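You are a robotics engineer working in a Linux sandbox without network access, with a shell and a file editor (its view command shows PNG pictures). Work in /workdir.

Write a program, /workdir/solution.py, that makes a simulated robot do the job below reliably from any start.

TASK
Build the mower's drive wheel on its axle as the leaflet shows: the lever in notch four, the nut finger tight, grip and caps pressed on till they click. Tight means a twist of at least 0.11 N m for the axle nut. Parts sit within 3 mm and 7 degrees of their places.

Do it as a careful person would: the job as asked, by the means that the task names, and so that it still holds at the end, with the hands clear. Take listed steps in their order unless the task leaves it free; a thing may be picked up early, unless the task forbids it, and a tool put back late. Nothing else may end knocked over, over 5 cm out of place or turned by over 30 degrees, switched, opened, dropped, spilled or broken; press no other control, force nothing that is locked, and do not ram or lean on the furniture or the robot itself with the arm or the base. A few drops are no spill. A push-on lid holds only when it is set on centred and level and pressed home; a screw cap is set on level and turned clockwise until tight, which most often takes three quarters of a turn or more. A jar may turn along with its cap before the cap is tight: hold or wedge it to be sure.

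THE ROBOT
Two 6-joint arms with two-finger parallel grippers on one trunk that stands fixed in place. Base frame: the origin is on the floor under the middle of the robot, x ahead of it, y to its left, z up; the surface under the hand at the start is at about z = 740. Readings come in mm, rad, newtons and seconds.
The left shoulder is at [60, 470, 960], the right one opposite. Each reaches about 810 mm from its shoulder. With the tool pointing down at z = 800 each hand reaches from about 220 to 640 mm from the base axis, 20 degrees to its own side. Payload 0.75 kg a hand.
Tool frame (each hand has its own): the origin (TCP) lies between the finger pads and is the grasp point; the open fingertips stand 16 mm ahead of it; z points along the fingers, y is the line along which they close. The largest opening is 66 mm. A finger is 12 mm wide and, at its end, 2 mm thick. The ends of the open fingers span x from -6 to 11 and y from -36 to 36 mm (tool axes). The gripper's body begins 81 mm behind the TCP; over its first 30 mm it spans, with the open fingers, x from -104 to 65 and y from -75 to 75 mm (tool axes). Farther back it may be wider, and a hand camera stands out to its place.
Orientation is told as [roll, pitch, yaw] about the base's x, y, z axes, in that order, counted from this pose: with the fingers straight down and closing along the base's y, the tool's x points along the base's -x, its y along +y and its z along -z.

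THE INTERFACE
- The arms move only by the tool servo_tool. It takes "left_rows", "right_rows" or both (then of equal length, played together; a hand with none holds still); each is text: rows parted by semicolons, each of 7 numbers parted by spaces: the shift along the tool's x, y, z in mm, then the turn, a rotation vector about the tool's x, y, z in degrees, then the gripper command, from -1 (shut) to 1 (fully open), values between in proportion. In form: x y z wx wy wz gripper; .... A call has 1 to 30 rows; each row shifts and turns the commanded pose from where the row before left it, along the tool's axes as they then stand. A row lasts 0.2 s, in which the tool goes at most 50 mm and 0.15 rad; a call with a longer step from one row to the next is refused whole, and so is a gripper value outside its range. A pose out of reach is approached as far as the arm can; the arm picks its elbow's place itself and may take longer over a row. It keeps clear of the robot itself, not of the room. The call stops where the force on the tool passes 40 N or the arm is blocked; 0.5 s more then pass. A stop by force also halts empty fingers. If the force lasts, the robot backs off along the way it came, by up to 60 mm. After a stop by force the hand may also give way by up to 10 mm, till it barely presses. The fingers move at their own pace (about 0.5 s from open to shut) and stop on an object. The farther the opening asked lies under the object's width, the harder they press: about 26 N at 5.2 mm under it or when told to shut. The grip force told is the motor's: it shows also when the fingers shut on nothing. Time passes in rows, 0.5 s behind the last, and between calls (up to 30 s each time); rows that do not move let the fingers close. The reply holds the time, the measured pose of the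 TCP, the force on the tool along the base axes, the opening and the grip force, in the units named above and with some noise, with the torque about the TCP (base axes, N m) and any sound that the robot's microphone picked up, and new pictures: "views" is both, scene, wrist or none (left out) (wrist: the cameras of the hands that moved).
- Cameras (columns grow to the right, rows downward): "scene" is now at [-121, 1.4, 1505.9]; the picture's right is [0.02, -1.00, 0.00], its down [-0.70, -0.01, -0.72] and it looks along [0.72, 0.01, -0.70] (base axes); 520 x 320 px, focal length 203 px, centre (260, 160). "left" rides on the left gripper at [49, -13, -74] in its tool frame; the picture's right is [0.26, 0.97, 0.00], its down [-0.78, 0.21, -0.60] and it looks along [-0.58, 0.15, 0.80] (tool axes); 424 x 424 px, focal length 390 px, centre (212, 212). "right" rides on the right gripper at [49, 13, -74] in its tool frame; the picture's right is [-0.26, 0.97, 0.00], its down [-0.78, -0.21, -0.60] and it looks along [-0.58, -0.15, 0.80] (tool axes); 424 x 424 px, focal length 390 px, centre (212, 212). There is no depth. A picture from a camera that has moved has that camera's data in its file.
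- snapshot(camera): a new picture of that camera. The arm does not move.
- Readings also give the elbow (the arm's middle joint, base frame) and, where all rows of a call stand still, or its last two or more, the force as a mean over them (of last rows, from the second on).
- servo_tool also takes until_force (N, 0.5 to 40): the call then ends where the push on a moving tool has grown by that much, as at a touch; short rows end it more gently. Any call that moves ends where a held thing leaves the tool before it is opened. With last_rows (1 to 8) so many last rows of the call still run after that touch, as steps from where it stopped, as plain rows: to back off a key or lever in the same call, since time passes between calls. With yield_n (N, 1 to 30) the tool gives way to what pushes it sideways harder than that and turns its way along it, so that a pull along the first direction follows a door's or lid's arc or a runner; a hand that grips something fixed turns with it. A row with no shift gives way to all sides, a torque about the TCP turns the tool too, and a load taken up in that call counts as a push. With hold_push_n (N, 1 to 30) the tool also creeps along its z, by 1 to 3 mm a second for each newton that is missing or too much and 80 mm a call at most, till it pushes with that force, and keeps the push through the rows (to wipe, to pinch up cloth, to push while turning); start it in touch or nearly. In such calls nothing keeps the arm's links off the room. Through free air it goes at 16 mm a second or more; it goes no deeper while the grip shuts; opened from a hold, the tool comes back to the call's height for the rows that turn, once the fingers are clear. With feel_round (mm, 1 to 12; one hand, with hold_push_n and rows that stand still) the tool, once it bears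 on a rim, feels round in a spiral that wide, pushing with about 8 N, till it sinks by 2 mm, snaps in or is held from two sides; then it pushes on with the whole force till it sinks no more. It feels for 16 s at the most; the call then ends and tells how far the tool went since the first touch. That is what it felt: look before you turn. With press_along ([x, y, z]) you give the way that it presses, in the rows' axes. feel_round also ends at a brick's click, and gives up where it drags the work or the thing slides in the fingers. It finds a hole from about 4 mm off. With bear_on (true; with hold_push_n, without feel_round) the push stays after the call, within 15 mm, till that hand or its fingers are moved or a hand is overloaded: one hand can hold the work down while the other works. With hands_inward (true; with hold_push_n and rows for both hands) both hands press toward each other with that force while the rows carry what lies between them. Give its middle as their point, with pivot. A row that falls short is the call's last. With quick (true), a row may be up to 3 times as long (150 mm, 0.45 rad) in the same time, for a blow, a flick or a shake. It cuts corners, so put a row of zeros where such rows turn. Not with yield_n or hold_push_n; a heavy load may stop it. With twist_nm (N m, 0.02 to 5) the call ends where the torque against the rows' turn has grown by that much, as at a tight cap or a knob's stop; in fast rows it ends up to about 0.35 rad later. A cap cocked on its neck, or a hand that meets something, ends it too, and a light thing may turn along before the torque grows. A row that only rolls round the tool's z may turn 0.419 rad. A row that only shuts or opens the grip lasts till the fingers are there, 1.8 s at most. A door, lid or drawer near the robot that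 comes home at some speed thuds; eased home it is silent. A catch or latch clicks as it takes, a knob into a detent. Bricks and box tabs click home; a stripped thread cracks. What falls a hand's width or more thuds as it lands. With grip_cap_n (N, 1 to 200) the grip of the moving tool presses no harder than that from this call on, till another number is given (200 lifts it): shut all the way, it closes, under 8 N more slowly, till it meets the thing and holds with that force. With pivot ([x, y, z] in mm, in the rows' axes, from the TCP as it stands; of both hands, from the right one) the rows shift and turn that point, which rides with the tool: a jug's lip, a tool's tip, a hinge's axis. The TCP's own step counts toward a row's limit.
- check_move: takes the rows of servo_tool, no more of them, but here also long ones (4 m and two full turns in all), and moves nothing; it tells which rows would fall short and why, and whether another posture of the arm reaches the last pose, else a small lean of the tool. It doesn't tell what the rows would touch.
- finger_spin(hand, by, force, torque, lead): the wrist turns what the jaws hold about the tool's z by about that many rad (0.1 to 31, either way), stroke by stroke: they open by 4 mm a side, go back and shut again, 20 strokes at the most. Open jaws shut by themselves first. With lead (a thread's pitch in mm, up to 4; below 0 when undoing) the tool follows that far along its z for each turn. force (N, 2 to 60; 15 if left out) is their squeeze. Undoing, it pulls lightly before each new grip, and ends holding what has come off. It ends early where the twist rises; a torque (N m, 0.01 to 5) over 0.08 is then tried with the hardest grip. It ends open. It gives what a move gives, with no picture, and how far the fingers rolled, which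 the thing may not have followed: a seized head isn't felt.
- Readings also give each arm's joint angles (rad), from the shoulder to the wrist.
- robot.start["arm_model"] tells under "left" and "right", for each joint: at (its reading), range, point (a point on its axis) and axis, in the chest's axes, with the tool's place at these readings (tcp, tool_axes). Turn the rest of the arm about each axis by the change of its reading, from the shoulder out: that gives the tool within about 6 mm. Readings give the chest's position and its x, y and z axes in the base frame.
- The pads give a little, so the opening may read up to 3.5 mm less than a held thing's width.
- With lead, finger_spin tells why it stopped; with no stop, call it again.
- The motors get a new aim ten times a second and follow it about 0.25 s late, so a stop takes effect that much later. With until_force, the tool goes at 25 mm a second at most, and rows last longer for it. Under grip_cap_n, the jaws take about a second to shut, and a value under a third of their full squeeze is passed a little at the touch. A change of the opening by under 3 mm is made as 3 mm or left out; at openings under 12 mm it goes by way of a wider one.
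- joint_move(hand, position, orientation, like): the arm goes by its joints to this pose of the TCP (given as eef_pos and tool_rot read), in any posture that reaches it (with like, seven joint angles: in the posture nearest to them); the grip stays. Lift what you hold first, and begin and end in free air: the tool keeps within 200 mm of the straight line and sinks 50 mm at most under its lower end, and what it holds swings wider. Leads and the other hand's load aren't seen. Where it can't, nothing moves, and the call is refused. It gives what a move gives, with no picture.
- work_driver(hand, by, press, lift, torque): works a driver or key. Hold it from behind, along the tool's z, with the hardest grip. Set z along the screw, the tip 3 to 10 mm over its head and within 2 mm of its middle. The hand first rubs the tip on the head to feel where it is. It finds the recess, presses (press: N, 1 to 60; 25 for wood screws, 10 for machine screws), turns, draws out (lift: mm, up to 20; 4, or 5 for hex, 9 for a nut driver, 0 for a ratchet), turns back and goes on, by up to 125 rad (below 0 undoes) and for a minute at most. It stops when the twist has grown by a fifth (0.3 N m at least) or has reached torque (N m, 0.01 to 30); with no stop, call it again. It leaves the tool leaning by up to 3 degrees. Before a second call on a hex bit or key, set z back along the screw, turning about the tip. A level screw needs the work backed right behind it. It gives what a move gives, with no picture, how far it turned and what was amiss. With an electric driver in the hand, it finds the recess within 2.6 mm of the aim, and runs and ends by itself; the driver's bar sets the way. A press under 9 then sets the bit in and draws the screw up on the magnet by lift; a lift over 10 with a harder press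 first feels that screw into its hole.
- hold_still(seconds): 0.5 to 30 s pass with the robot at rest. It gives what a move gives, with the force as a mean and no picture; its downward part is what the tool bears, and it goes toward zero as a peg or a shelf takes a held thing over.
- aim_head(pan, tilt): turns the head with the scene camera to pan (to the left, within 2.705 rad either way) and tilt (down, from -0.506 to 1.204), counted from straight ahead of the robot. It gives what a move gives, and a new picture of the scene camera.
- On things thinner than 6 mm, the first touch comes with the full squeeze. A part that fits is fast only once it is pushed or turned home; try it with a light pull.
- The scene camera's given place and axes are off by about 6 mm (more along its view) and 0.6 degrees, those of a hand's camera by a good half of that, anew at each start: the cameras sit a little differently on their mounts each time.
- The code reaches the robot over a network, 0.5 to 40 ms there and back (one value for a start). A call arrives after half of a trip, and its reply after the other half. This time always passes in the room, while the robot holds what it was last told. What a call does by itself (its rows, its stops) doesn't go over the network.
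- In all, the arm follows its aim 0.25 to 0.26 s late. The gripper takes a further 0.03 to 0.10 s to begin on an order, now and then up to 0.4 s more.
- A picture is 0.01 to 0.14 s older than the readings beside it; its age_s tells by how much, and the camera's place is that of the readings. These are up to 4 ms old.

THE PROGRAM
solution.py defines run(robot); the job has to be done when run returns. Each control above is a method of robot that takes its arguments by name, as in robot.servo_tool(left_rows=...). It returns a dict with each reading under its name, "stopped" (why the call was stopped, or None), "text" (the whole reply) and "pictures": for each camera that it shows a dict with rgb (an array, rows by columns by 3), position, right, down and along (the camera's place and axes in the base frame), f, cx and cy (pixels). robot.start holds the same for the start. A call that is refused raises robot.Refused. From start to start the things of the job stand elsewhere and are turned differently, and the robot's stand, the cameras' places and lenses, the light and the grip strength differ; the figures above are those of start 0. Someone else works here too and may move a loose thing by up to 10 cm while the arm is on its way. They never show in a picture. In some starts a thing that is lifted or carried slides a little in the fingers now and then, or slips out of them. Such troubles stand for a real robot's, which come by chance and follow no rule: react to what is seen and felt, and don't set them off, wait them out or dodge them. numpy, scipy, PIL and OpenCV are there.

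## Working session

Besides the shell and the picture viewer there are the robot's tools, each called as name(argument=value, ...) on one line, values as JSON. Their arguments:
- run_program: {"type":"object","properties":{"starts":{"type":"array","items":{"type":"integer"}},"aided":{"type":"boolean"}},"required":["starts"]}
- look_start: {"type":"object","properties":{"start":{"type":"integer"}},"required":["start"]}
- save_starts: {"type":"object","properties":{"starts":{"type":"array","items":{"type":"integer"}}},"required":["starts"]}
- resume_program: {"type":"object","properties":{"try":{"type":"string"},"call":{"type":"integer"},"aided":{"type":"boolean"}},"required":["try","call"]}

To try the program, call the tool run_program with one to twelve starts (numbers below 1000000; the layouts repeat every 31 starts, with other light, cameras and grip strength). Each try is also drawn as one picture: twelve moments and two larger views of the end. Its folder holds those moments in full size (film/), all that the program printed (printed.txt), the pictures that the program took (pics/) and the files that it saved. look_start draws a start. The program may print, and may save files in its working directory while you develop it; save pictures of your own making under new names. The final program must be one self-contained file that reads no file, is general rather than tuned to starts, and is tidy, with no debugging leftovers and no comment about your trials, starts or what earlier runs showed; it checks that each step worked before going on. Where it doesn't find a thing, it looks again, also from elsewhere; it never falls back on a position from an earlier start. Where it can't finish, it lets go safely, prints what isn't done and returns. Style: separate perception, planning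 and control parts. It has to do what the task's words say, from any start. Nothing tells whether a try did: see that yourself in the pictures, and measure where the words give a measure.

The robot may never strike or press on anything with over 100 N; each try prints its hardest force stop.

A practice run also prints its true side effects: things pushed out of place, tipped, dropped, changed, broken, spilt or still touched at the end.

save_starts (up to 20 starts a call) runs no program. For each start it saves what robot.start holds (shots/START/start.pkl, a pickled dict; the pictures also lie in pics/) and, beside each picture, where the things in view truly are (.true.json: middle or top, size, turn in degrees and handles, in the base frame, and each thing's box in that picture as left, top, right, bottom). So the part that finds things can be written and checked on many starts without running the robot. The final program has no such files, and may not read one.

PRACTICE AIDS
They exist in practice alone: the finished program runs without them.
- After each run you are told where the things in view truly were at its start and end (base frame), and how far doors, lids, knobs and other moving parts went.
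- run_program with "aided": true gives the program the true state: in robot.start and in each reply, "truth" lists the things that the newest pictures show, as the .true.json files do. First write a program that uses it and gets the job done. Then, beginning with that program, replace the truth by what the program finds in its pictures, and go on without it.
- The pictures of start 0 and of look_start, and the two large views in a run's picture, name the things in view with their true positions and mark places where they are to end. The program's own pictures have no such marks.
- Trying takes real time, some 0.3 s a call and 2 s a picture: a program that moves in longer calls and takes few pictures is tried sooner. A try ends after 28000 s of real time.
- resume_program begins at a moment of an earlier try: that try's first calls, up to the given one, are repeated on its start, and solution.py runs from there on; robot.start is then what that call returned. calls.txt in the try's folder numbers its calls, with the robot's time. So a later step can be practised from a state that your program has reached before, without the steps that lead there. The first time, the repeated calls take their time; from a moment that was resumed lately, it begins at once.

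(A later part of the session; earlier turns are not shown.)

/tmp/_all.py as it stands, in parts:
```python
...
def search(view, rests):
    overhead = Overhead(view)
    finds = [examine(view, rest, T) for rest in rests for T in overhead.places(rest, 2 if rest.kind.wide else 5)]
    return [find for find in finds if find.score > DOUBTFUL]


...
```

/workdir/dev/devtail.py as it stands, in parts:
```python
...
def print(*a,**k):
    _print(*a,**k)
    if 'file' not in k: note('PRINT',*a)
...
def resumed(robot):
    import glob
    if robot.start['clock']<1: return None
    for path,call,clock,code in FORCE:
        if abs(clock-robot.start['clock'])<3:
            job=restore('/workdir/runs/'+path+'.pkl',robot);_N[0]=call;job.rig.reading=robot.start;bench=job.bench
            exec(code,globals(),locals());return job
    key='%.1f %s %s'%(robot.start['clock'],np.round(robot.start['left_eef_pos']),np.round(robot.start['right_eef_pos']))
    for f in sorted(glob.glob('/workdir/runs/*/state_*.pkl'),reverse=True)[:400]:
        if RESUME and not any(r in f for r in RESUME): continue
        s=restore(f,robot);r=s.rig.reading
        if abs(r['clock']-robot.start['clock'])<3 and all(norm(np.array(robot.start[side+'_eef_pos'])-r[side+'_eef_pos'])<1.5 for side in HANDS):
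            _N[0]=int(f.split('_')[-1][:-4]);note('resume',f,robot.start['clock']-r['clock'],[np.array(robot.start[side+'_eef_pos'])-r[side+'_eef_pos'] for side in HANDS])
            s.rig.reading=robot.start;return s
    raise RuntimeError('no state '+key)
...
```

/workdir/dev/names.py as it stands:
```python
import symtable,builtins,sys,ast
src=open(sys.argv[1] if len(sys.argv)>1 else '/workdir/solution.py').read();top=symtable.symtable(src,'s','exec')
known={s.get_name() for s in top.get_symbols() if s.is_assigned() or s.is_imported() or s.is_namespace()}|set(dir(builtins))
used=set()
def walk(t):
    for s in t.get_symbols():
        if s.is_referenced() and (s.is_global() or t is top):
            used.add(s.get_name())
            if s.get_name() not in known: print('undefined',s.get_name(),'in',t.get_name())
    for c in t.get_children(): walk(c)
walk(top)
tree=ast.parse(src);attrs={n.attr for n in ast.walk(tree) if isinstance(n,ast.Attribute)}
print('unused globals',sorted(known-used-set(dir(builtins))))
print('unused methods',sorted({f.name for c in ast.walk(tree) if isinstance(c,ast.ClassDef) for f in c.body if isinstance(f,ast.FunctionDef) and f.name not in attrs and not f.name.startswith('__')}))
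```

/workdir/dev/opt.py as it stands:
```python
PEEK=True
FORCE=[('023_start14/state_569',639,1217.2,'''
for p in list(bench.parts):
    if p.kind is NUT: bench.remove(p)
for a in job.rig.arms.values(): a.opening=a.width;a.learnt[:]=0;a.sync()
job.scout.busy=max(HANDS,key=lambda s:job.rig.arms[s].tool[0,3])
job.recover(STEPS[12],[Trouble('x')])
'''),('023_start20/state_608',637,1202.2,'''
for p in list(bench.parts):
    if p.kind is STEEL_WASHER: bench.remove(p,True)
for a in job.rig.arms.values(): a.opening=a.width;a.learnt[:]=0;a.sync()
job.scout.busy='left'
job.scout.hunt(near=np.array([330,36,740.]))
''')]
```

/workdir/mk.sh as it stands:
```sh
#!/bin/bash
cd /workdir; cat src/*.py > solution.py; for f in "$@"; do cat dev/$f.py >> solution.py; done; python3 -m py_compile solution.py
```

```bash
cd /workdir && sed -i 's/exec(code,globals(),locals());return job/exec(code,{**globals(),**locals()});return job/' dev/devtail.py && ./mk.sh devtail opt; ./nt 026_start20 | grep -v -E "line up|fixture|TRUTH|true" | awk '{printf "%s\n",substr($0,1,125)}' | grep -v -E " lower | aim " | head -90
```

```text
 641 CHECKPOINT steel washer
 641 steel washer right cost 0.2 lean 7.0 via None
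 650 press 5 [-1.4 -0.5 -3.3] [-0.2 0.3 0.2] [-0.8 0.3 9.8] 9.58 2
 651 press 5 [-1.1 -0.3 -3.4] [-0.2 0.3 0.2] [-4.5 -6.7 12.2] 11.88 2
 652 shut steel washer 20.1 off [ 0.2 0. -3.8 0. -0.1 0.1]
 654 held 0.8 168 20.0 [-0.3 -0.1 -1.1 0.1 0. 0. ]
 656 held 0.8 172 20.0 [ 0. -0.2 -0. -0. 0.4 -0. ]
 661 dipped 95 91.8 [ 0.2 0.7 12.1 0.1 -0.2 -0.2] [0.9 0.7 0.9] 20.0 1248.9
 668 built steel washer 0.68 0.78 104 [-0.1 -0.1 -0.8 -2. -2. 0. ]
 668 CHECKPOINT axle nut
 668 axle nut right cost 0.2 lean 7.0 via None
 677 shut axle nut 16.1 off [ 0.8 0. -0.4 -0. -0.2 -0.1]
 679 held 0.74 207 16.1 [ 0.2 -0.4 -0. 0.3 1.2 0.1]
 681 held 0.77 209 16.1 [ 0.1 0. -0.3 0.1 -0.7 0.4]
 684 dipped 95 93.5 [-1.5 -0.7 10.2 -0. 0.6 -0.1] [-4. -1.9 1.3] 16.1 1287.3
 686 slid 92.9 [-0.8 -0. 9.6 -0.3 0.3 0.1] [-1.7 -0.4 -2.3] 16.1 1289.0
 690 sweep right [ 0. 159.5 -25.5]
 692 nut 0.78 177 [-0.3 -0. 0.4 0. 0. 0.8] 93.2
 705 stroke 160 185 0.15 [0.04, -0.21, 0.03] [-0.4 -0.1 -6.1] 16.1 93.0
 707 nut 0.69 195 [-0.6 0.2 -0.5 0. 0. 0.1] 91.8
 707 advance 186 0 False
 720 stroke 155 180 0.15 [-0.13, -0.1, 0.02] [ 7.3 5.5 -4. ] 16.0 92.1
 723 nut 0.69 199 [-0.3 0.3 -0.1 0. 0. 0.7] 91.2
 723 advance 179 0 False
 727 stroke 156 181 0.15 [-0.05, -0.05, 0.06] [ 2.5 1.4 -2.8] 16.1 91.3
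 729 nut 0.67 195 [-0.3 0.2 -0.1 0. 0. -0.9] 90.4
 729 advance 182 0 False
 732 stroke 154 179 0.15 [-0.08, -0.05, 0.02] [6.9 5.2 0.5] 16.0 90.5
 734 nut 0.7 197 [-0.3 0.3 -0.1 0. 0. 0.2] 89.7
 734 advance 179 0 False
 739 stroke 155 181 0.15 [-0.09, 0.16, 0.03] [ 5.4 4.6 -2.3] 16.1 89.7
 741 nut 0.68 197 [ 0. 0.1 -0. 0. 0. 0.7] 89.0
 741 advance 180 0 False
 749 stroke 155 180 0.15 [0.05, -0.18, 0.03] [-1.8 0.6 -7. ] 16.0 89.0
 751 nut 0.7 196 [-0. 0. -0.1 0. 0. 0. ] 88.1
 751 advance 180 0 False
 754 stroke 155 180 0.15 [-0.03, 0.14, 0.05] [4.1 3.1 0.5] 16.1 88.2
 756 nut 0.7 195 [ 0. -0.3 -0.3 0. 0. -1. ] 87.2
 756 advance 181 0 False
 760 stroke 154 179 0.15 [-0.23, 0.19, 0.02] [ 9.2 5.2 -3.2] 16.0 87.4
 762 nut 0.64 204 [-0.1 0. -0.3 0. -0. -1. ] 86.3
 762 advance 180 0 False
 765 stroke 154 179 0.15 [-0.1, 0.13, 0.04] [ 5.4 4.7 -0.2] 16.1 86.5
 768 nut 0.67 196 [ 0.3 -0.1 -0.5 -0. 0. 0.4] 85.2
 768 advance 179 0 False
 771 stroke 155 180 0.15 [-0.06, -0.13, 0.04] [ 2.7 2.6 -0.1] 16.1 85.6
 773 nut 0.65 195 [ 0.1 -0.1 -0.6 0. 0. 0.2] 84.2
 773 advance 180 0 False
 777 stroke 155 180 0.15 [0.04, -0.19, 0.03] [ 0.3 1.3 -6.3] 16.1 84.6
 780 nut 0.69 184 [ 0.1 0. -0.6 0. 0. -1.3] 83.2
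 780 advance 181 0 False
 784 stroke 154 179 0.15 [-0.06, 0.22, 0.03] [5.5 4.9 0.5] 16.1 83.6
 786 nut 0.71 180 [ 0. -0.3 -0.4 0. -0. 1.7] 82.5
 786 advance 177 0 False
 790 STOP the torque grew by the amount asked
 791 stroke 157 84 0.15 [-0.06, 0.08, -0.02] [-0.2 0.4 1.2] 16.1 82.7
 793 nut 0.75 179 [-0.1 0. -0.1 0. -0. 1.9] 82.2
 793 advance 82 0 True
 796 STOP the torque grew by the amount asked
 797 stroke 135 2 0.24 [-0.02, 0.01, -0.04] [ 0.5 0. -0.4] 16.2 82.3
 799 nut 0.73 192 [-0.2 0.1 0.1 -0. 0. 1.4] 82.4
 799 advance 0 1 True
 802 stroke 135 31 0.24 [-0.06, 0.06, 0.23] [-5.5 -3.2 3.7] 18.5 82.4
 805 nut 0.77 194 [ 0.1 0.1 0.2 -0. -0. 29.9] 82.5
 805 advance 0 2 True
 808 built axle nut 0.8 0.8 122 [ -0.2 0.1 -0.4 -2.4 -1.6 -14.7]
 808 CHECKPOINT hub cap
 808 hub cap right cost 0.2 lean -0.0 via None
 823 shut hub cap 44.5 off [-0.2 -0.1 0.7 0.3 -0.2 0.4]
 825 held 0.78 350 44.5 [-0.9 0. -1.2 -0.3 -0.3 -0. ]
 828 held 0.79 349 44.5 [-0. 0. -0.1 0. -0.1 0. ]
 837 dipped 75 74.7 [ 1.2 0.4 10.1 -0.1 -0.4 0.1] [-0.6 -0.3 6.4] 44.5 1621.0
 839 slid 69.6 [-0.1 -0.3 5.1 -0.4 0.1 0.2] [2.6 3. 1.2] 44.5 1622.5
 841 down 65.0 [ 0.1 -0.2 0.4 -0.1 -0.2 0.1] [1.5 1.5 6. ] 44.5 1624.2
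 854 tamp [ 0.7 0.4 -2.6] 9.3 0.0 right lean 0
 855 press 6 [ 0.8 0.7 100. ] [ 0.2 -0.2 -0.2] [ 4. 1.6 15.9] 15.24 2
 856 press 12 [ 0.5 0.3 100.1] [ 0. -0.3 0.1] [-1.8 -1.3 14.1] 14.87 2
 857 SOUND heard: snap
 857 press 18 [ 0.8 0. 99. ] [-0.1 -0.3 0.1] [-3. -2.7 19. ] 19.15 3
 857 tamped 62.0 64.0
 863 built hub cap 0.89 0.89 282 [ 0.5 -0.2 -0.9 -0.2 -0.2 -2.8]
 865 PRINT The wheel is built.
```

resume_program(try="023_start14", call=639, aided=true)

```text
start 14: the program ran to its end; ended at 1672 s after 197 calls; force stops 0; side effects: none; picture: runs/028_start14/film.png
truly, at the start (base frame, mm): bronze bushing middle [587.0, -299.0, 748.0], turned 91.0 degrees; height lever middle [604.0, -413.0, 753.0], turned 102.0 degrees; dust shield middle [463.0, -277.0, 747.0], turned 71.0 degrees; bronze washer middle [305.0, -350.0, 755.0], turned -90.0 degrees; pinion gear middle [424.0, -502.0, 747.0], turned 62.0 degrees; ball bearing middle [551.0, 113.0, 744.0], turned -148.0 degrees; ball bearing middle [406.0, 111.0, 744.0], turned 47.0 degrees; spacer sleeve middle [469.0, 108.0, 750.0], turned -117.0 degrees; drive wheel middle [516.0, 351.0, 763.0], turned 102.0 degrees; lever grip middle [511.0, -407.0, 751.0], turned 132.0 degrees; axle nut middle [325.0, 246.0, 745.0], turned 52.0 degrees; hub cap middle [573.0, 39.0, 758.0], turned 27.0 degrees; leaflet middle [750.0, -98.0, 873.0], turned -94.0 degrees
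truly, at the end (base frame, mm): height lever middle [432.0, -127.0, 771.0], turned -107.0 degrees; drive wheel middle [450.0, -65.0, 793.0], turned -139.0 degrees; lever grip middle [412.0, -192.0, 780.0], turned -10.0 degrees; hub cap middle [450.0, -65.0, 822.0], turned 52.0 degrees; sump cover middle [352.0, -764.0, 766.0], turned -90.0 degrees; crank gear middle [500.0, -670.0, 751.0], turned -55.0 degrees; drive pulley middle [575.0, -665.0, 749.0], turned -90.0 degrees
The wheel is built.
```

```bash
cd /workdir && cat > nuts <<'E'
#!/bin/bash
# last strokes of the nut: turned, asked, Tz, width -> advance
for r in "$@"; do echo -n "${r##*/}: "; grep -E "stroke|advance|sweep" $r/notes.txt | python3 -c "
import sys,re
o=[];n=0;sw=''
for l in sys.stdin:
    if 'sweep' in l: sw+=re.sub(r'\s+',' ',l.split('sweep')[1]).split('.')[0]+']'
    m=re.search(r'stroke (\S+) (\S+) (\S+) \[.*?, .*?, (.*?)\] \[.*\] (\S+) ',l)
    if m: s='%s/%s T%s w%s'%(m[2],m[3],m[4],m[5]);n+=1
    m=re.search(r'advance (\S+) (\S+) (\S)',l)
    if m: o.append(s+' >'+m[1]+m[3])
print(n,sw,' | '.join(o[-5:]))"; done
E
chmod +x nuts; ./nuts runs/023_start{3,4,6,7,9,10,11,12,17,19} runs/028_start14
```

```text
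023_start3: 15  right [ 0] 179/0.15 T0.02 w16.4 >180F | 179/0.15 T0.05 w16.4 >180F | 174/0.15 T0.13 w16.4 >174T | 31/0.24 T0.13 w18.3 >-1T | 31/0.24 T0.14 w18.3 >0T
023_start4: 15  right [ 0] 181/0.15 T0.04 w16.1 >180F | 181/0.15 T0.08 w16.1 >179F | 159/0.15 T-0.02 w16.1 >159T | 31/0.24 T0.09 w17.9 >0T | 1/0.24 T0.07 w16.1 >1T
023_start6: 15  right [ 0] 180/0.15 T0.02 w16.2 >178F | 181/0.15 T-0.01 w16.2 >180F | 77/0.15 T-0.04 w16.2 >78T | 30/0.24 T0.17 w18.3 >8T | 3/0.24 T0.08 w16.5 >-1T
023_start7: 45  right [20] 62/0.15 T0.05 w16.1 >63F | 59/0.15 T-0.02 w16.2 >60F | 59/0.15 T0.03 w19.7 >60F | 1/0.15 T-0.05 w16.1 >0T | 31/0.24 T0.05 w18.5 >0T
023_start9: 17  right [ 0] 181/0.15 T0.02 w16.2 >181F | 84/0.15 T0.09 w16.2 >85T | 30/0.24 T0.26 w16.4 >29F | 1/0.15 T0.07 w16.2 >0T | 1/0.24 T0.12 w16.2 >1T
023_start10: 15  right [ 0] 181/0.15 T0.04 w16.2 >180F | 180/0.15 T-0.01 w16.4 >179F | 114/0.15 T-0.01 w16.2 >114T | 31/0.24 T0.11 w17.8 >0T | 31/0.24 T0.09 w18.5 >0T
023_start11: 14  right [ 0] 179/0.15 T0.04 w16.2 >180F | 179/0.15 T0.04 w16.2 >178F | 179/0.15 T-0.03 w16.2 >179T | 31/0.24 T0.14 w17.8 >0T | 31/0.24 T0.15 w18.5 >0T
023_start12: 16  right [ 0] 180/0.15 T0.0 w16.1 >180F | 180/0.15 T0.03 w16.1 >181F | 15/0.15 T0.04 w16.3 >13T | 1/0.24 T0.12 w16.3 >0T | 31/0.24 T0.19 w18.5 >0T
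023_start17: 42  left [ 30] 59/0.15 T0.05 w16.1 >60F | 59/0.15 T0.03 w16.1 >60F | 49/0.15 T0.23 w16.4 >47T | 31/0.24 T0.05 w18.2 >-1T | 31/0.24 T0.09 w18.2 >0T
023_start19: 42  right [20] 65/0.15 T0.01 w16.1 >72F | 59/0.15 T0.43 w16.4 >55F | 63/0.15 T0.45 w16.4 >60F | 1/0.15 T0.0 w16.2 >0T | 31/0.24 T0.12 w18.3 >1T
028_start14: 15  right [ 0] 182/0.15 T0.0 w16.2 >181F | 180/0.15 T0.04 w16.2 >179F | 173/0.15 T0.07 w16.2 >171T | 31/0.24 T0.11 w18.4 >0T | 30/0.24 T0.13 w18.5 >0T
```

```bash
cd /workdir && echo "PEEK=True" > dev/opt.py && ./mk.sh devtail opt && python3 dev/names.py
```

```text
unused globals ['_ty']
unused methods []
```

run_program(starts=[31,32,2,36,8,13,15,16,18,35,41,42], aided=true)

```text
start 31: the program ran to its end; ended at 1702 s after 910 calls; force stops 2, the hardest at 43 N; side effects: none; picture: runs/029_start31/film.png
truly, at the start (base frame, mm): height lever middle [540.0, -368.0, 753.0], turned -75.0 degrees; dust shield middle [549.0, -152.0, 747.0], turned -151.0 degrees; pinion gear middle [296.0, -416.0, 747.0], turned 118.0 degrees; ball bearing middle [277.0, 214.0, 744.0], turned 83.0 degrees; spacer sleeve middle [342.0, 322.0, 750.0], turned 62.0 degrees; drive wheel middle [502.0, 235.0, 763.0], turned 79.0 degrees; lever grip middle [437.0, -221.0, 751.0], turned -98.0 degrees; pinion cap middle [301.0, -250.0, 744.0], turned 27.0 degrees; axle nut middle [297.0, 379.0, 745.0], turned 133.0 degrees; hub cap middle [323.0, -156.0, 758.0], turned -170.0 degrees
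truly, at the end (base frame, mm): height lever middle [382.0, -77.0, 771.0], turned -106.0 degrees; ball bearing middle [400.0, -15.0, 814.0], turned 170.0 degrees; drive wheel middle [400.0, -15.0, 793.0], turned -174.0 degrees; steel washer middle [400.0, -15.0, 820.0], turned 13.0 degrees; lever grip middle [364.0, -142.0, 780.0], turned -24.0 degrees; axle nut middle [400.0, -15.0, 828.0], turned -110.0 degrees; hub cap middle [400.0, -15.0, 822.0], turned 60.0 degrees; crank gear middle [450.0, -620.0, 751.0], turned -55.0 degrees; sump cover middle [302.0, -714.0, 766.0], turned -90.0 degrees; camshaft middle [470.0, -710.0, 784.0], turned -140.0 degrees; drive pulley middle [525.0, -615.0, 749.0], turned -90.0 degrees
the dust shield is not where it was
The wheel is built.

start 32: the program ran to its end; ended at 1765 s after 916 calls; force stops 2, the hardest at 42 N; side effects: none; picture: runs/029_start32/film.png
truly, at the start (base frame, mm): height lever middle [644.0, -341.0, 753.0], turned 86.0 degrees; dust shield middle [396.0, -226.0, 747.0], turned -87.0 degrees; pinion gear middle [398.0, -477.0, 747.0], turned -74.0 degrees; ball bearing middle [548.0, 26.0, 744.0], turned 13.0 degrees; ball bearing middle [515.0, 380.0, 744.0], turned 163.0 degrees; drive wheel middle [437.0, 189.0, 763.0], turned 85.0 degrees; lever grip middle [263.0, -117.0, 751.0], turned -73.0 degrees; hub cap middle [513.0, -270.0, 758.0], turned 144.0 degrees
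truly, at the end (base frame, mm): height lever middle [382.0, -77.0, 771.0], turned -106.0 degrees; ball bearing middle [400.0, -15.0, 814.0], turned 101.0 degrees; drive wheel middle [399.0, -15.0, 793.0], turned -70.0 degrees; steel washer middle [400.0, -15.0, 820.0], turned 85.0 degrees; lever grip middle [364.0, -142.0, 780.0], turned -8.0 degrees; axle nut middle [400.0, -15.0, 827.0], turned -11.0 degrees; hub cap middle [399.0, -15.0, 822.0], turned 39.0 degrees; crank gear middle [450.0, -620.0, 751.0], turned -55.0 degrees; sump cover middle [302.0, -714.0, 766.0], turned -90.0 degrees; camshaft middle [470.0, -710.0, 784.0], turned -140.0 degrees; drive pulley middle [525.0, -615.0, 749.0], turned -90.0 degrees
the bronze washer stands 14 mm above its seat
The wheel is built.

start 2: the program ran to its end; ended at 1947 s after 1013 calls; force stops 4, the hardest at 50 N; side effects: none; picture: runs/029_start2/film.png
truly, at the start (base frame, mm): bronze bushing middle [414.0, 77.0, 748.0], turned -166.0 degrees; height lever middle [593.0, 45.0, 753.0], turned 98.0 degrees; dust shield middle [415.0, -423.0, 747.0], turned 85.0 degrees; pinion gear middle [656.0, -416.0, 747.0], turned -20.0 degrees; ball bearing middle [364.0, 25.0, 744.0], turned 3.0 degrees; ball bearing middle [339.0, -40.0, 744.0], turned -6.0 degrees; spacer sleeve middle [436.0, 401.0, 750.0], turned -64.0 degrees; drive wheel middle [438.0, 216.0, 763.0], turned 167.0 degrees; steel washer middle [300.0, 305.0, 755.0], turned -90.0 degrees; lever grip middle [332.0, -548.0, 751.0], turned -14.0 degrees; hub cap middle [645.0, -261.0, 758.0], turned -76.0 degrees
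truly, at the end (base frame, mm): height lever middle [433.0, -127.0, 771.0], turned -106.0 degrees; ball bearing middle [450.0, -65.0, 814.0], turned 141.0 degrees; drive wheel middle [450.0, -65.0, 793.0], turned 39.0 degrees; steel washer middle [450.0, -65.0, 820.0], turned 8.0 degrees; lever grip middle [415.0, -192.0, 780.0], turned -2.0 degrees; axle nut middle [450.0, -65.0, 827.0], turned 70.0 degrees; hub cap middle [450.0, -65.0, 822.0], turned -55.0 degrees; sump cover middle [352.0, -764.0, 766.0], turned -90.0 degrees; crank gear middle [500.0, -670.0, 751.0], turned -55.0 degrees; drive pulley middle [575.0, -665.0, 749.0], turned -90.0 degrees
the bronze bushing is not in the fingers, which stand at 0 mm
the right arm was stopped on its way: stopped in row 2 (right hand): the force on the tool passed its limit at 50 N (the readings are from after the stop); the commanded pose is now the measured one
the right arm was stopped on its way: stopped in row 8 (right hand): the force on the tool passed its limit at 40 N (the readings are from after the stop); the commanded pose is now the measured one
the right arm was stopped on its way: stopped in row 7 (right hand): the force on the tool passed its limit at 40 N (the readings are from after the stop); the commanded pose is now the measured one
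The wheel is built.

start 36: the program ran to its end; ended at 1742 s after 931 calls; force stops 2, the hardest at 42 N; side effects: none; picture: runs/029_start36/film.png
truly, at the start (base frame, mm): bronze bushing middle [594.0, -173.0, 748.0], turned -8.0 degrees; height lever middle [685.0, -401.0, 753.0], turned -104.0 degrees; dust shield middle [444.0, -289.0, 747.0], turned 122.0 degrees; pinion gear middle [321.0, -178.0, 747.0], turned 63.0 degrees; ball bearing middle [592.0, 28.0, 744.0], turned 111.0 degrees; ball bearing middle [321.0, 360.0, 744.0], turned -86.0 degrees; drive wheel middle [540.0, 175.0, 763.0], turned 7.0 degrees; lever grip middle [354.0, -502.0, 751.0], turned -15.0 degrees; axle nut middle [467.0, 327.0, 745.0], turned 18.0 degrees; hub cap middle [600.0, -113.0, 758.0], turned 59.0 degrees
truly, at the end (base frame, mm): height lever middle [433.0, -126.0, 771.0], turned -106.0 degrees; ball bearing middle [450.0, -65.0, 814.0], turned -108.0 degrees; drive wheel middle [450.0, -65.0, 793.0], turned -64.0 degrees; steel washer middle [450.0, -65.0, 820.0], turned 93.0 degrees; lever grip middle [414.0, -191.0, 780.0], turned 1.0 degrees; axle nut middle [450.0, -65.0, 827.0], turned -1.0 degrees; hub cap middle [450.0, -65.0, 822.0], turned 71.0 degrees; sump cover middle [352.0, -764.0, 766.0], turned -90.0 degrees; crank gear middle [500.0, -670.0, 751.0], turned -55.0 degrees; drive pulley middle [575.0, -665.0, 749.0], turned -90.0 degrees
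the ball bearing sits askew in the fingers
The wheel is built.

start 8: the program ran to its end; ended at 1658 s after 886 calls; force stops 1, the hardest at 43 N; side effects: none; picture: runs/029_start8/film.png
truly, at the start (base frame, mm): bronze bushing middle [324.0, -156.0, 748.0], turned -169.0 degrees; height lever middle [590.0, -126.0, 753.0], turned -71.0 degrees; dust shield middle [530.0, -353.0, 747.0], turned 49.0 degrees; bronze washer middle [305.0, -350.0, 755.0], turned -90.0 degrees; pinion gear middle [259.0, -289.0, 747.0], turned -114.0 degrees; ball bearing middle [273.0, 137.0, 744.0], turned 51.0 degrees; ball bearing middle [326.0, 2.0, 744.0], turned 167.0 degrees; drive wheel middle [507.0, 143.0, 763.0], turned 165.0 degrees; lever grip middle [643.0, -242.0, 751.0], turned -102.0 degrees; pinion cap middle [402.0, -290.0, 744.0], turned -98.0 degrees; hub cap middle [287.0, -78.0, 758.0], turned -13.0 degrees
truly, at the end (base frame, mm): height lever middle [432.0, -127.0, 771.0], turned -106.0 degrees; ball bearing middle [450.0, -65.0, 814.0], turned -107.0 degrees; drive wheel middle [450.0, -65.0, 793.0], turned -102.0 degrees; steel washer middle [450.0, -65.0, 820.0], turned -79.0 degrees; lever grip middle [414.0, -191.0, 780.0], turned -15.0 degrees; hub cap middle [450.0, -65.0, 822.0], turned -122.0 degrees; sump cover middle [352.0, -764.0, 766.0], turned -90.0 degrees; crank gear middle [500.0, -670.0, 751.0], turned -55.0 degrees; drive pulley middle [575.0, -665.0, 749.0], turned -90.0 degrees
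The wheel is built.

start 13: the program ran to its end; ended at 1568 s after 767 calls; force stops 1, the hardest at 41 N; side effects: none; picture: runs/029_start13/film.png
truly, at the start (base frame, mm): height lever middle [311.0, -216.0, 753.0], turned 129.0 degrees; dust shield middle [477.0, -395.0, 747.0], turned 166.0 degrees; pinion gear middle [319.0, -493.0, 747.0], turned -36.0 degrees; ball bearing middle [234.0, 66.0, 744.0], turned -128.0 degrees; ball bearing middle [350.0, 95.0, 744.0], turned 79.0 degrees; drive wheel middle [485.0, 216.0, 763.0], turned 96.0 degrees; lever grip middle [579.0, -545.0, 751.0], turned -145.0 degrees; pinion cap middle [689.0, -321.0, 744.0], turned 131.0 degrees; axle nut middle [405.0, 77.0, 745.0], turned 23.0 degrees; hub cap middle [414.0, 1.0, 758.0], turned -45.0 degrees
truly, at the end (base frame, mm): height lever middle [383.0, -177.0, 771.0], turned -106.0 degrees; dust shield middle [400.0, -115.0, 773.0], turned -90.0 degrees; pinion gear middle [400.0, -73.0, 784.0], turned 14.0 degrees; ball bearing middle [234.0, 66.0, 744.0], turned -128.0 degrees; drive wheel middle [485.0, 216.0, 763.0], turned 96.0 degrees; steel washer middle [250.0, 255.0, 755.0], turned -90.0 degrees; lever grip middle [365.0, -242.0, 780.0], turned 17.0 degrees; pinion cap middle [689.0, -321.0, 744.0], turned 131.0 degrees; hub cap middle [414.0, 1.0, 758.0], turned -45.0 degrees; crank gear middle [450.0, -720.0, 751.0], turned -55.0 degrees; sump cover middle [302.0, -814.0, 766.0], turned -90.0 degrees; drive pulley middle [525.0, -715.0, 749.0], turned -90.0 degrees
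the pinion cap is not found
the pinion cap is not found
the pinion cap is not found
Stopping: the pinion cap is not found
Not done: pinion cap, drive wheel, ball bearing, steel washer, axle nut, hub cap

start 15: the program ran to its end; ended at 1685 s after 906 calls; force stops 0; side effects: none; picture: runs/029_start15/film.png
truly, at the start (base frame, mm): bronze bushing middle [519.0, -328.0, 748.0], turned 149.0 degrees; height lever middle [575.0, -376.0, 753.0], turned -2.0 degrees; dust shield middle [410.0, -341.0, 747.0], turned 86.0 degrees; bronze washer middle [305.0, -350.0, 755.0], turned -90.0 degrees; pinion gear middle [489.0, -510.0, 747.0], turned -149.0 degrees; ball bearing middle [315.0, 13.0, 744.0], turned -166.0 degrees; spacer sleeve middle [353.0, 214.0, 750.0], turned -91.0 degrees; drive wheel middle [554.0, 163.0, 763.0], turned 82.0 degrees; lever grip middle [259.0, -261.0, 751.0], turned -66.0 degrees; hub cap middle [408.0, -202.0, 758.0], turned 126.0 degrees
truly, at the end (base frame, mm): height lever middle [433.0, -127.0, 771.0], turned -106.0 degrees; ball bearing middle [450.0, -65.0, 814.0], turned 85.0 degrees; drive wheel middle [450.0, -65.0, 793.0], turned 154.0 degrees; steel washer middle [450.0, -65.0, 820.0], turned 63.0 degrees; lever grip middle [414.0, -192.0, 780.0], turned -30.0 degrees; hub cap middle [450.0, -65.0, 822.0], turned -105.0 degrees; sump cover middle [352.0, -764.0, 766.0], turned -90.0 degrees; crank gear middle [500.0, -670.0, 751.0], turned -55.0 degrees; drive pulley middle [575.0, -665.0, 749.0], turned -90.0 degrees
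the lever grip is not where it was
The wheel is built.

start 16: the program ran to its end; ended at 1603 s after 871 calls; force stops 0; side effects: none; picture: runs/029_start16/film.png
truly, at the start (base frame, mm): bronze bushing middle [442.0, -251.0, 748.0], turned -129.0 degrees; height lever middle [443.0, -370.0, 753.0], turned 27.0 degrees; dust shield middle [310.0, -92.0, 747.0], turned -127.0 degrees; bronze washer middle [305.0, -350.0, 755.0], turned -90.0 degrees; pinion gear middle [269.0, -265.0, 747.0], turned -25.0 degrees; ball bearing middle [318.0, 154.0, 744.0], turned 144.0 degrees; spacer sleeve middle [296.0, 380.0, 750.0], turned 179.0 degrees; drive wheel middle [535.0, 154.0, 763.0], turned 97.0 degrees; steel washer middle [300.0, 305.0, 755.0], turned -90.0 degrees; lever grip middle [332.0, -288.0, 751.0], turned 87.0 degrees; axle nut middle [380.0, 206.0, 745.0], turned -111.0 degrees; hub cap middle [594.0, -202.0, 758.0], turned 69.0 degrees
truly, at the end (base frame, mm): height lever middle [433.0, -127.0, 771.0], turned -105.0 degrees; ball bearing middle [450.0, -65.0, 814.0], turned 115.0 degrees; drive wheel middle [450.0, -65.0, 793.0], turned -19.0 degrees; steel washer middle [450.0, -65.0, 820.0], turned 105.0 degrees; lever grip middle [415.0, -192.0, 780.0], turned 105.0 degrees; axle nut middle [450.0, -65.0, 827.0], turned -119.0 degrees; hub cap middle [450.0, -65.0, 822.0], turned 91.0 degrees; sump cover middle [352.0, -764.0, 766.0], turned -90.0 degrees; crank gear middle [500.0, -670.0, 751.0], turned -55.0 degrees; drive pulley middle [575.0, -665.0, 749.0], turned -90.0 degrees
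The wheel is built.

start 18: the program ran to its end; ended at 1490 s after 810 calls; force stops 0; side effects: none; picture: runs/029_start18/film.png
truly, at the start (base frame, mm): bronze bushing middle [379.0, -553.0, 748.0], turned -26.0 degrees; height lever middle [515.0, -269.0, 753.0], turned 175.0 degrees; dust shield middle [462.0, -381.0, 747.0], turned -23.0 degrees; pinion gear middle [451.0, -555.0, 747.0], turned 116.0 degrees; ball bearing middle [289.0, -192.0, 744.0], turned 98.0 degrees; ball bearing middle [313.0, -86.0, 744.0], turned 5.0 degrees; spacer sleeve middle [427.0, 36.0, 750.0], turned -145.0 degrees; drive wheel middle [449.0, 237.0, 763.0], turned -106.0 degrees; lever grip middle [444.0, -489.0, 751.0], turned 57.0 degrees; axle nut middle [546.0, 26.0, 745.0], turned -109.0 degrees; hub cap middle [554.0, -543.0, 758.0], turned 89.0 degrees; leaflet middle [758.0, -48.0, 873.0], turned -79.0 degrees
truly, at the end (base frame, mm): height lever middle [432.0, -177.0, 771.0], turned -106.0 degrees; ball bearing middle [450.0, -115.0, 814.0], turned 37.0 degrees; drive wheel middle [450.0, -115.0, 793.0], turned -80.0 degrees; steel washer middle [450.0, -115.0, 820.0], turned 58.0 degrees; lever grip middle [414.0, -241.0, 780.0], turned 5.0 degrees; axle nut middle [450.0, -115.0, 827.0], turned 54.0 degrees; hub cap middle [450.0, -115.0, 822.0], turned -178.0 degrees; sump cover middle [352.0, -814.0, 766.0], turned -90.0 degrees
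The wheel is built.

start 35: the program ran to its end; ended at 1623 s after 850 calls; force stops 1, the hardest at 42 N; side effects: none; picture: runs/029_start35/film.png
truly, at the start (base frame, mm): bronze bushing middle [333.0, -542.0, 748.0], turned 86.0 degrees; height lever middle [594.0, -380.0, 753.0], turned 87.0 degrees; dust shield middle [453.0, -412.0, 747.0], turned -65.0 degrees; bronze washer middle [305.0, -400.0, 755.0], turned -90.0 degrees; pinion gear middle [328.0, -147.0, 747.0], turned -111.0 degrees; ball bearing middle [351.0, 126.0, 744.0], turned 32.0 degrees; ball bearing middle [367.0, 254.0, 744.0], turned 99.0 degrees; spacer sleeve middle [360.0, 315.0, 750.0], turned -3.0 degrees; drive wheel middle [534.0, 113.0, 763.0], turned 112.0 degrees; steel washer middle [300.0, 255.0, 755.0], turned -90.0 degrees; lever grip middle [495.0, -285.0, 751.0], turned -37.0 degrees; pinion cap middle [286.0, -335.0, 744.0], turned -6.0 degrees; hub cap middle [304.0, -5.0, 758.0], turned -120.0 degrees
truly, at the end (base frame, mm): height lever middle [433.0, -177.0, 771.0], turned -105.0 degrees; ball bearing middle [450.0, -115.0, 814.0], turned -117.0 degrees; drive wheel middle [450.0, -115.0, 793.0], turned 144.0 degrees; steel washer middle [450.0, -115.0, 820.0], turned 91.0 degrees; lever grip middle [415.0, -242.0, 780.0], turned -40.0 degrees; axle nut middle [450.0, -115.0, 827.0], turned -110.0 degrees; hub cap middle [450.0, -115.0, 822.0], turned -165.0 degrees; sump cover middle [352.0, -814.0, 766.0], turned -90.0 degrees
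the ball bearing stands 34 mm above its seat
the spacer sleeve sits askew in the fingers
The wheel is built.

start 41: the program ran to its end; ended at 1795 s after 944 calls; force stops 2, the hardest at 45 N; side effects: none; picture: runs/029_start41/film.png
truly, at the start (base frame, mm): bronze bushing middle [394.0, -121.0, 748.0], turned 23.0 degrees; height lever middle [489.0, -294.0, 753.0], turned -45.0 degrees; dust shield middle [409.0, -492.0, 747.0], turned -172.0 degrees; bronze washer middle [355.0, -400.0, 755.0], turned -90.0 degrees; pinion gear middle [604.0, -432.0, 747.0], turned -68.0 degrees; ball bearing middle [353.0, 111.0, 744.0], turned 73.0 degrees; ball bearing middle [354.0, -213.0, 744.0], turned -108.0 degrees; drive wheel middle [516.0, 236.0, 763.0], turned 21.0 degrees; steel washer middle [350.0, 255.0, 755.0], turned -90.0 degrees; lever grip middle [727.0, -460.0, 751.0], turned 169.0 degrees; axle nut middle [524.0, 74.0, 745.0], turned -166.0 degrees; hub cap middle [674.0, -280.0, 758.0], turned 19.0 degrees
truly, at the end (base frame, mm): height lever middle [482.0, -176.0, 771.0], turned -106.0 degrees; ball bearing middle [500.0, -115.0, 814.0], turned 36.0 degrees; drive wheel middle [500.0, -115.0, 793.0], turned 69.0 degrees; steel washer middle [500.0, -115.0, 820.0], turned 51.0 degrees; lever grip middle [464.0, -241.0, 780.0], turned -38.0 degrees; axle nut middle [500.0, -115.0, 827.0], turned -46.0 degrees; hub cap middle [500.0, -115.0, 822.0], turned 55.0 degrees; sump cover middle [402.0, -814.0, 766.0], turned -90.0 degrees; crank gear middle [550.0, -720.0, 751.0], turned -55.0 degrees
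the dust shield is not where it was
the left arm was stopped on its way: stopped in row 26 (left hand): the arm was blocked; the commanded pose is now the measured one
the left arm was stopped on its way: stopped in row 14 (left hand): the arm was blocked; the commanded pose is now the measured one
the left arm was stopped on its way: stopped in row 13 (left hand): the arm was blocked; the commanded pose is now the measured one
the left arm was stopped: stopped in row 10 (left hand): the arm was blocked; the commanded pose is now the measured one
the steel washer sits cocked
The wheel is built.

start 42: the program ran to its end; ended at 1553 s after 852 calls; force stops 1, the hardest at 41 N; side effects: none; picture: runs/029_start42/film.png
truly, at the start (base frame, mm): bronze bushing middle [531.0, -243.0, 748.0], turned 106.0 degrees; height lever middle [600.0, -450.0, 753.0], turned -94.0 degrees; dust shield middle [372.0, -297.0, 747.0], turned 20.0 degrees; pinion gear middle [443.0, -440.0, 747.0], turned 56.0 degrees; ball bearing middle [581.0, -118.0, 744.0], turned -29.0 degrees; ball bearing middle [305.0, 31.0, 744.0], turned 39.0 degrees; spacer sleeve middle [356.0, 44.0, 750.0], turned -5.0 degrees; drive wheel middle [508.0, 121.0, 763.0], turned -6.0 degrees; lever grip middle [520.0, -338.0, 751.0], turned 1.0 degrees; hub cap middle [283.0, -175.0, 758.0], turned 83.0 degrees
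truly, at the end (base frame, mm): height lever middle [382.0, -177.0, 771.0], turned -106.0 degrees; ball bearing middle [400.0, -115.0, 814.0], turned 131.0 degrees; drive wheel middle [400.0, -115.0, 793.0], turned 59.0 degrees; steel washer middle [400.0, -115.0, 820.0], turned 64.0 degrees; lever grip middle [364.0, -242.0, 780.0], turned 41.0 degrees; hub cap middle [400.0, -115.0, 822.0], turned 116.0 degrees; crank gear middle [450.0, -720.0, 751.0], turned -55.0 degrees; sump cover middle [302.0, -814.0, 766.0], turned -90.0 degrees; drive pulley middle [525.0, -715.0, 749.0], turned -90.0 degrees
The wheel is built.
```

```bash
cd /workdir; ./nt 029_start2 | grep -v -E "line up|fixture|TRUTH|true| lower " | awk '/CHECKPOINT bronze bushing/{p=1} p' | head -34 | cut -c1-130; echo; ./nt 029_start41 | grep -n -B7 -A3 "blocked" | grep -v -E "line up|fixture|TRUTH|true| lower " | cut -c1-130 | head -40
```

```text
 123 CHECKPOINT bronze bushing
 123 bronze bushing left cost 0.7 lean 22.0 via None
 124 aim [-0.1 -0.3 0.3]
 126 aim [0. 0. 0.]
 134 shut bronze bushing 18.5 off [ 0.1 0. -0.4 0.1 0. -0.8]
 136 held 0.76 289 18.5 [ 0.1 0.1 -0.8 -0.2 -0.8 -0.1]
 137 aim [ 0.1 -0.2 0.6]
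 138 STOP the held thing left the tool
 138 SOUND heard: thud
 139 aim [-0.1 -0.1 1.8]
 139 PRINT the bronze bushing is not in the fingers, which stand at 0 mm
 144 aim [0. 0.1 0.4]
 145 bronze bushing left cost 0.7 lean 22.0 via None
 146 aim [0.2 0.7 0.7]
 156 shut bronze bushing 18.8 off [-1.9 -0.1 0.7 0.7 -0.3 0. ]
 158 held 0.8 285 18.8 [ 0.4 -0.1 -0.1 -0.1 -0.6 -0.1]
 159 aim [ 0. -0.2 0.4]
 162 held 0.79 285 18.8 [ 0.1 -0.1 -0.1 0.2 0.1 0.1]
 165 dipped 57 53.5 [-1.7 0.8 36.2 0. 0.3 0.1] [ 2.4 -1.2 1.3] 18.8 382.8
 170 dipped 51 49.6 [-0.2 -0.5 32.3 -0. 0.1 0.2] [-3.7 3.2 1.2] 18.8 387.9
 172 down 41.8 [ 0. -0.4 24.4 -0. 0. 0.2] [-0.4 0.1 2.1] 18.8 389.7
 174 down 33.6 [ 0.2 -0.1 16.2 0.1 0. 0.2] [ 0.8 -0.5 1.4] 18.8 391.4
 176 down 26.1 [-0.1 -0.3 8.8 -0.2 -0.2 0. ] [ 3. -3.3 1.3] 18.8 393.2
 178 down 25.3 [-0.1 -0.2 8. -0.1 -0.2 0. ] [-1. 1.7 0.9] 18.8 394.8
 180 wiggled 23.1 [ 0.2 0.6 5.8 -0.2 -0.2 0.7] [-3.6 2.1 0.3] 18.8 400.3
 186 aim [ 0.1 -0.2 0.9]
 188 aim [-0.1 -0. -0.1]
 196 tamp [-0.3 0.9 4.4] 0.2 14.0 right lean 5
 197 tamp [-1.2 -0.4 -0.9] 7.2 14.0 right lean 5
 198 press 6 [-0.6 -0.3 38. ] [-0.2 0.3 -0.2] [-1.5 -1. 7. ] 6.4 0
 199 press 12 [-0.4 -0.8 34. ] [ 0. -0. -0.1] [-2.5 -2. 12.9] 14.66 0
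 200 press 13 [-0.3 -0.2 33.8] [ 0.1 -0. -0.1] [-7.4 -8. 18.3] 17.95 0
 201 press 19 [-0.2 -0.2 33.8] [-0.2 0.2 -0.1] [-7.4 -6.6 19.7] 19.47 0
 202 press 25 [-0.3 -0.4 33.9] [ 0.2 -0.1 -0.1] [-4.3 -3.2 26.9] 29.67 0

284- 496 drive wheel left cost 11.4 lean 45.0 via None
285- 497 aim [ 0.7 0.1 -0.4]
286- 499 aim [ 0.1 -0. -0. ]
288- 505 shut drive wheel 37.0 off [ 1.4 0.6 0.2 0. 0. -1.4]
289- 507 held 0.66 479 37.0 [ 0. 0.2 -0.8 -0.2 0.2 -0.2]
290- 509 aim [ 0.5 -0.2 1.5]
291: 511 STOP the arm was blocked
292- 512 aim [0.3 0.4 0.1]
293: 512 PRINT the left arm was stopped on its way: stopped in row 26 (left hand): the arm was blocked; the commanded pose is now 
294- 516 held 0.7 479 37.0 [ 0.1 -0. 0.3 0. 0.3 0. ]
295- 517 aim [ 0.2 -0.2 1.4]
296: 518 STOP the arm was blocked
297- 519 aim [-0.4 1. -2.1]
298: 519 PRINT the left arm was stopped on its way: stopped in row 14 (left hand): the arm was blocked; the commanded pose is now 
299- 523 held 0.72 408 36.9 [10.6 -1.1 7.1 1.1 17.8 0.8]
300- 524 aim [ 0.2 -0.1 1.2]
301: 525 STOP the arm was blocked
302- 526 aim [ 0.3 -0.3 -0.1]
303: 526 PRINT the left arm was stopped on its way: stopped in row 13 (left hand): the arm was blocked; the commanded pose is now 
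304: 528 STOP the arm was blocked
305- 529 aim [ 0.3 0.1 -0.9]
306: 529 PRINT the left arm was stopped: stopped in row 10 (left hand): the arm was blocked; the commanded pose is now the measure
307- 532 aim [-0.2 0.5 0. ]
308: 533 STOP the arm was blocked
309- 534 aim [ 1.6 -0.7 3.4]
310- 545 aim [ 1.5 -1. 7.5]
311- 546 drive wheel left cost 7.7 lean 15.0 via [346. 68. 740.]
```

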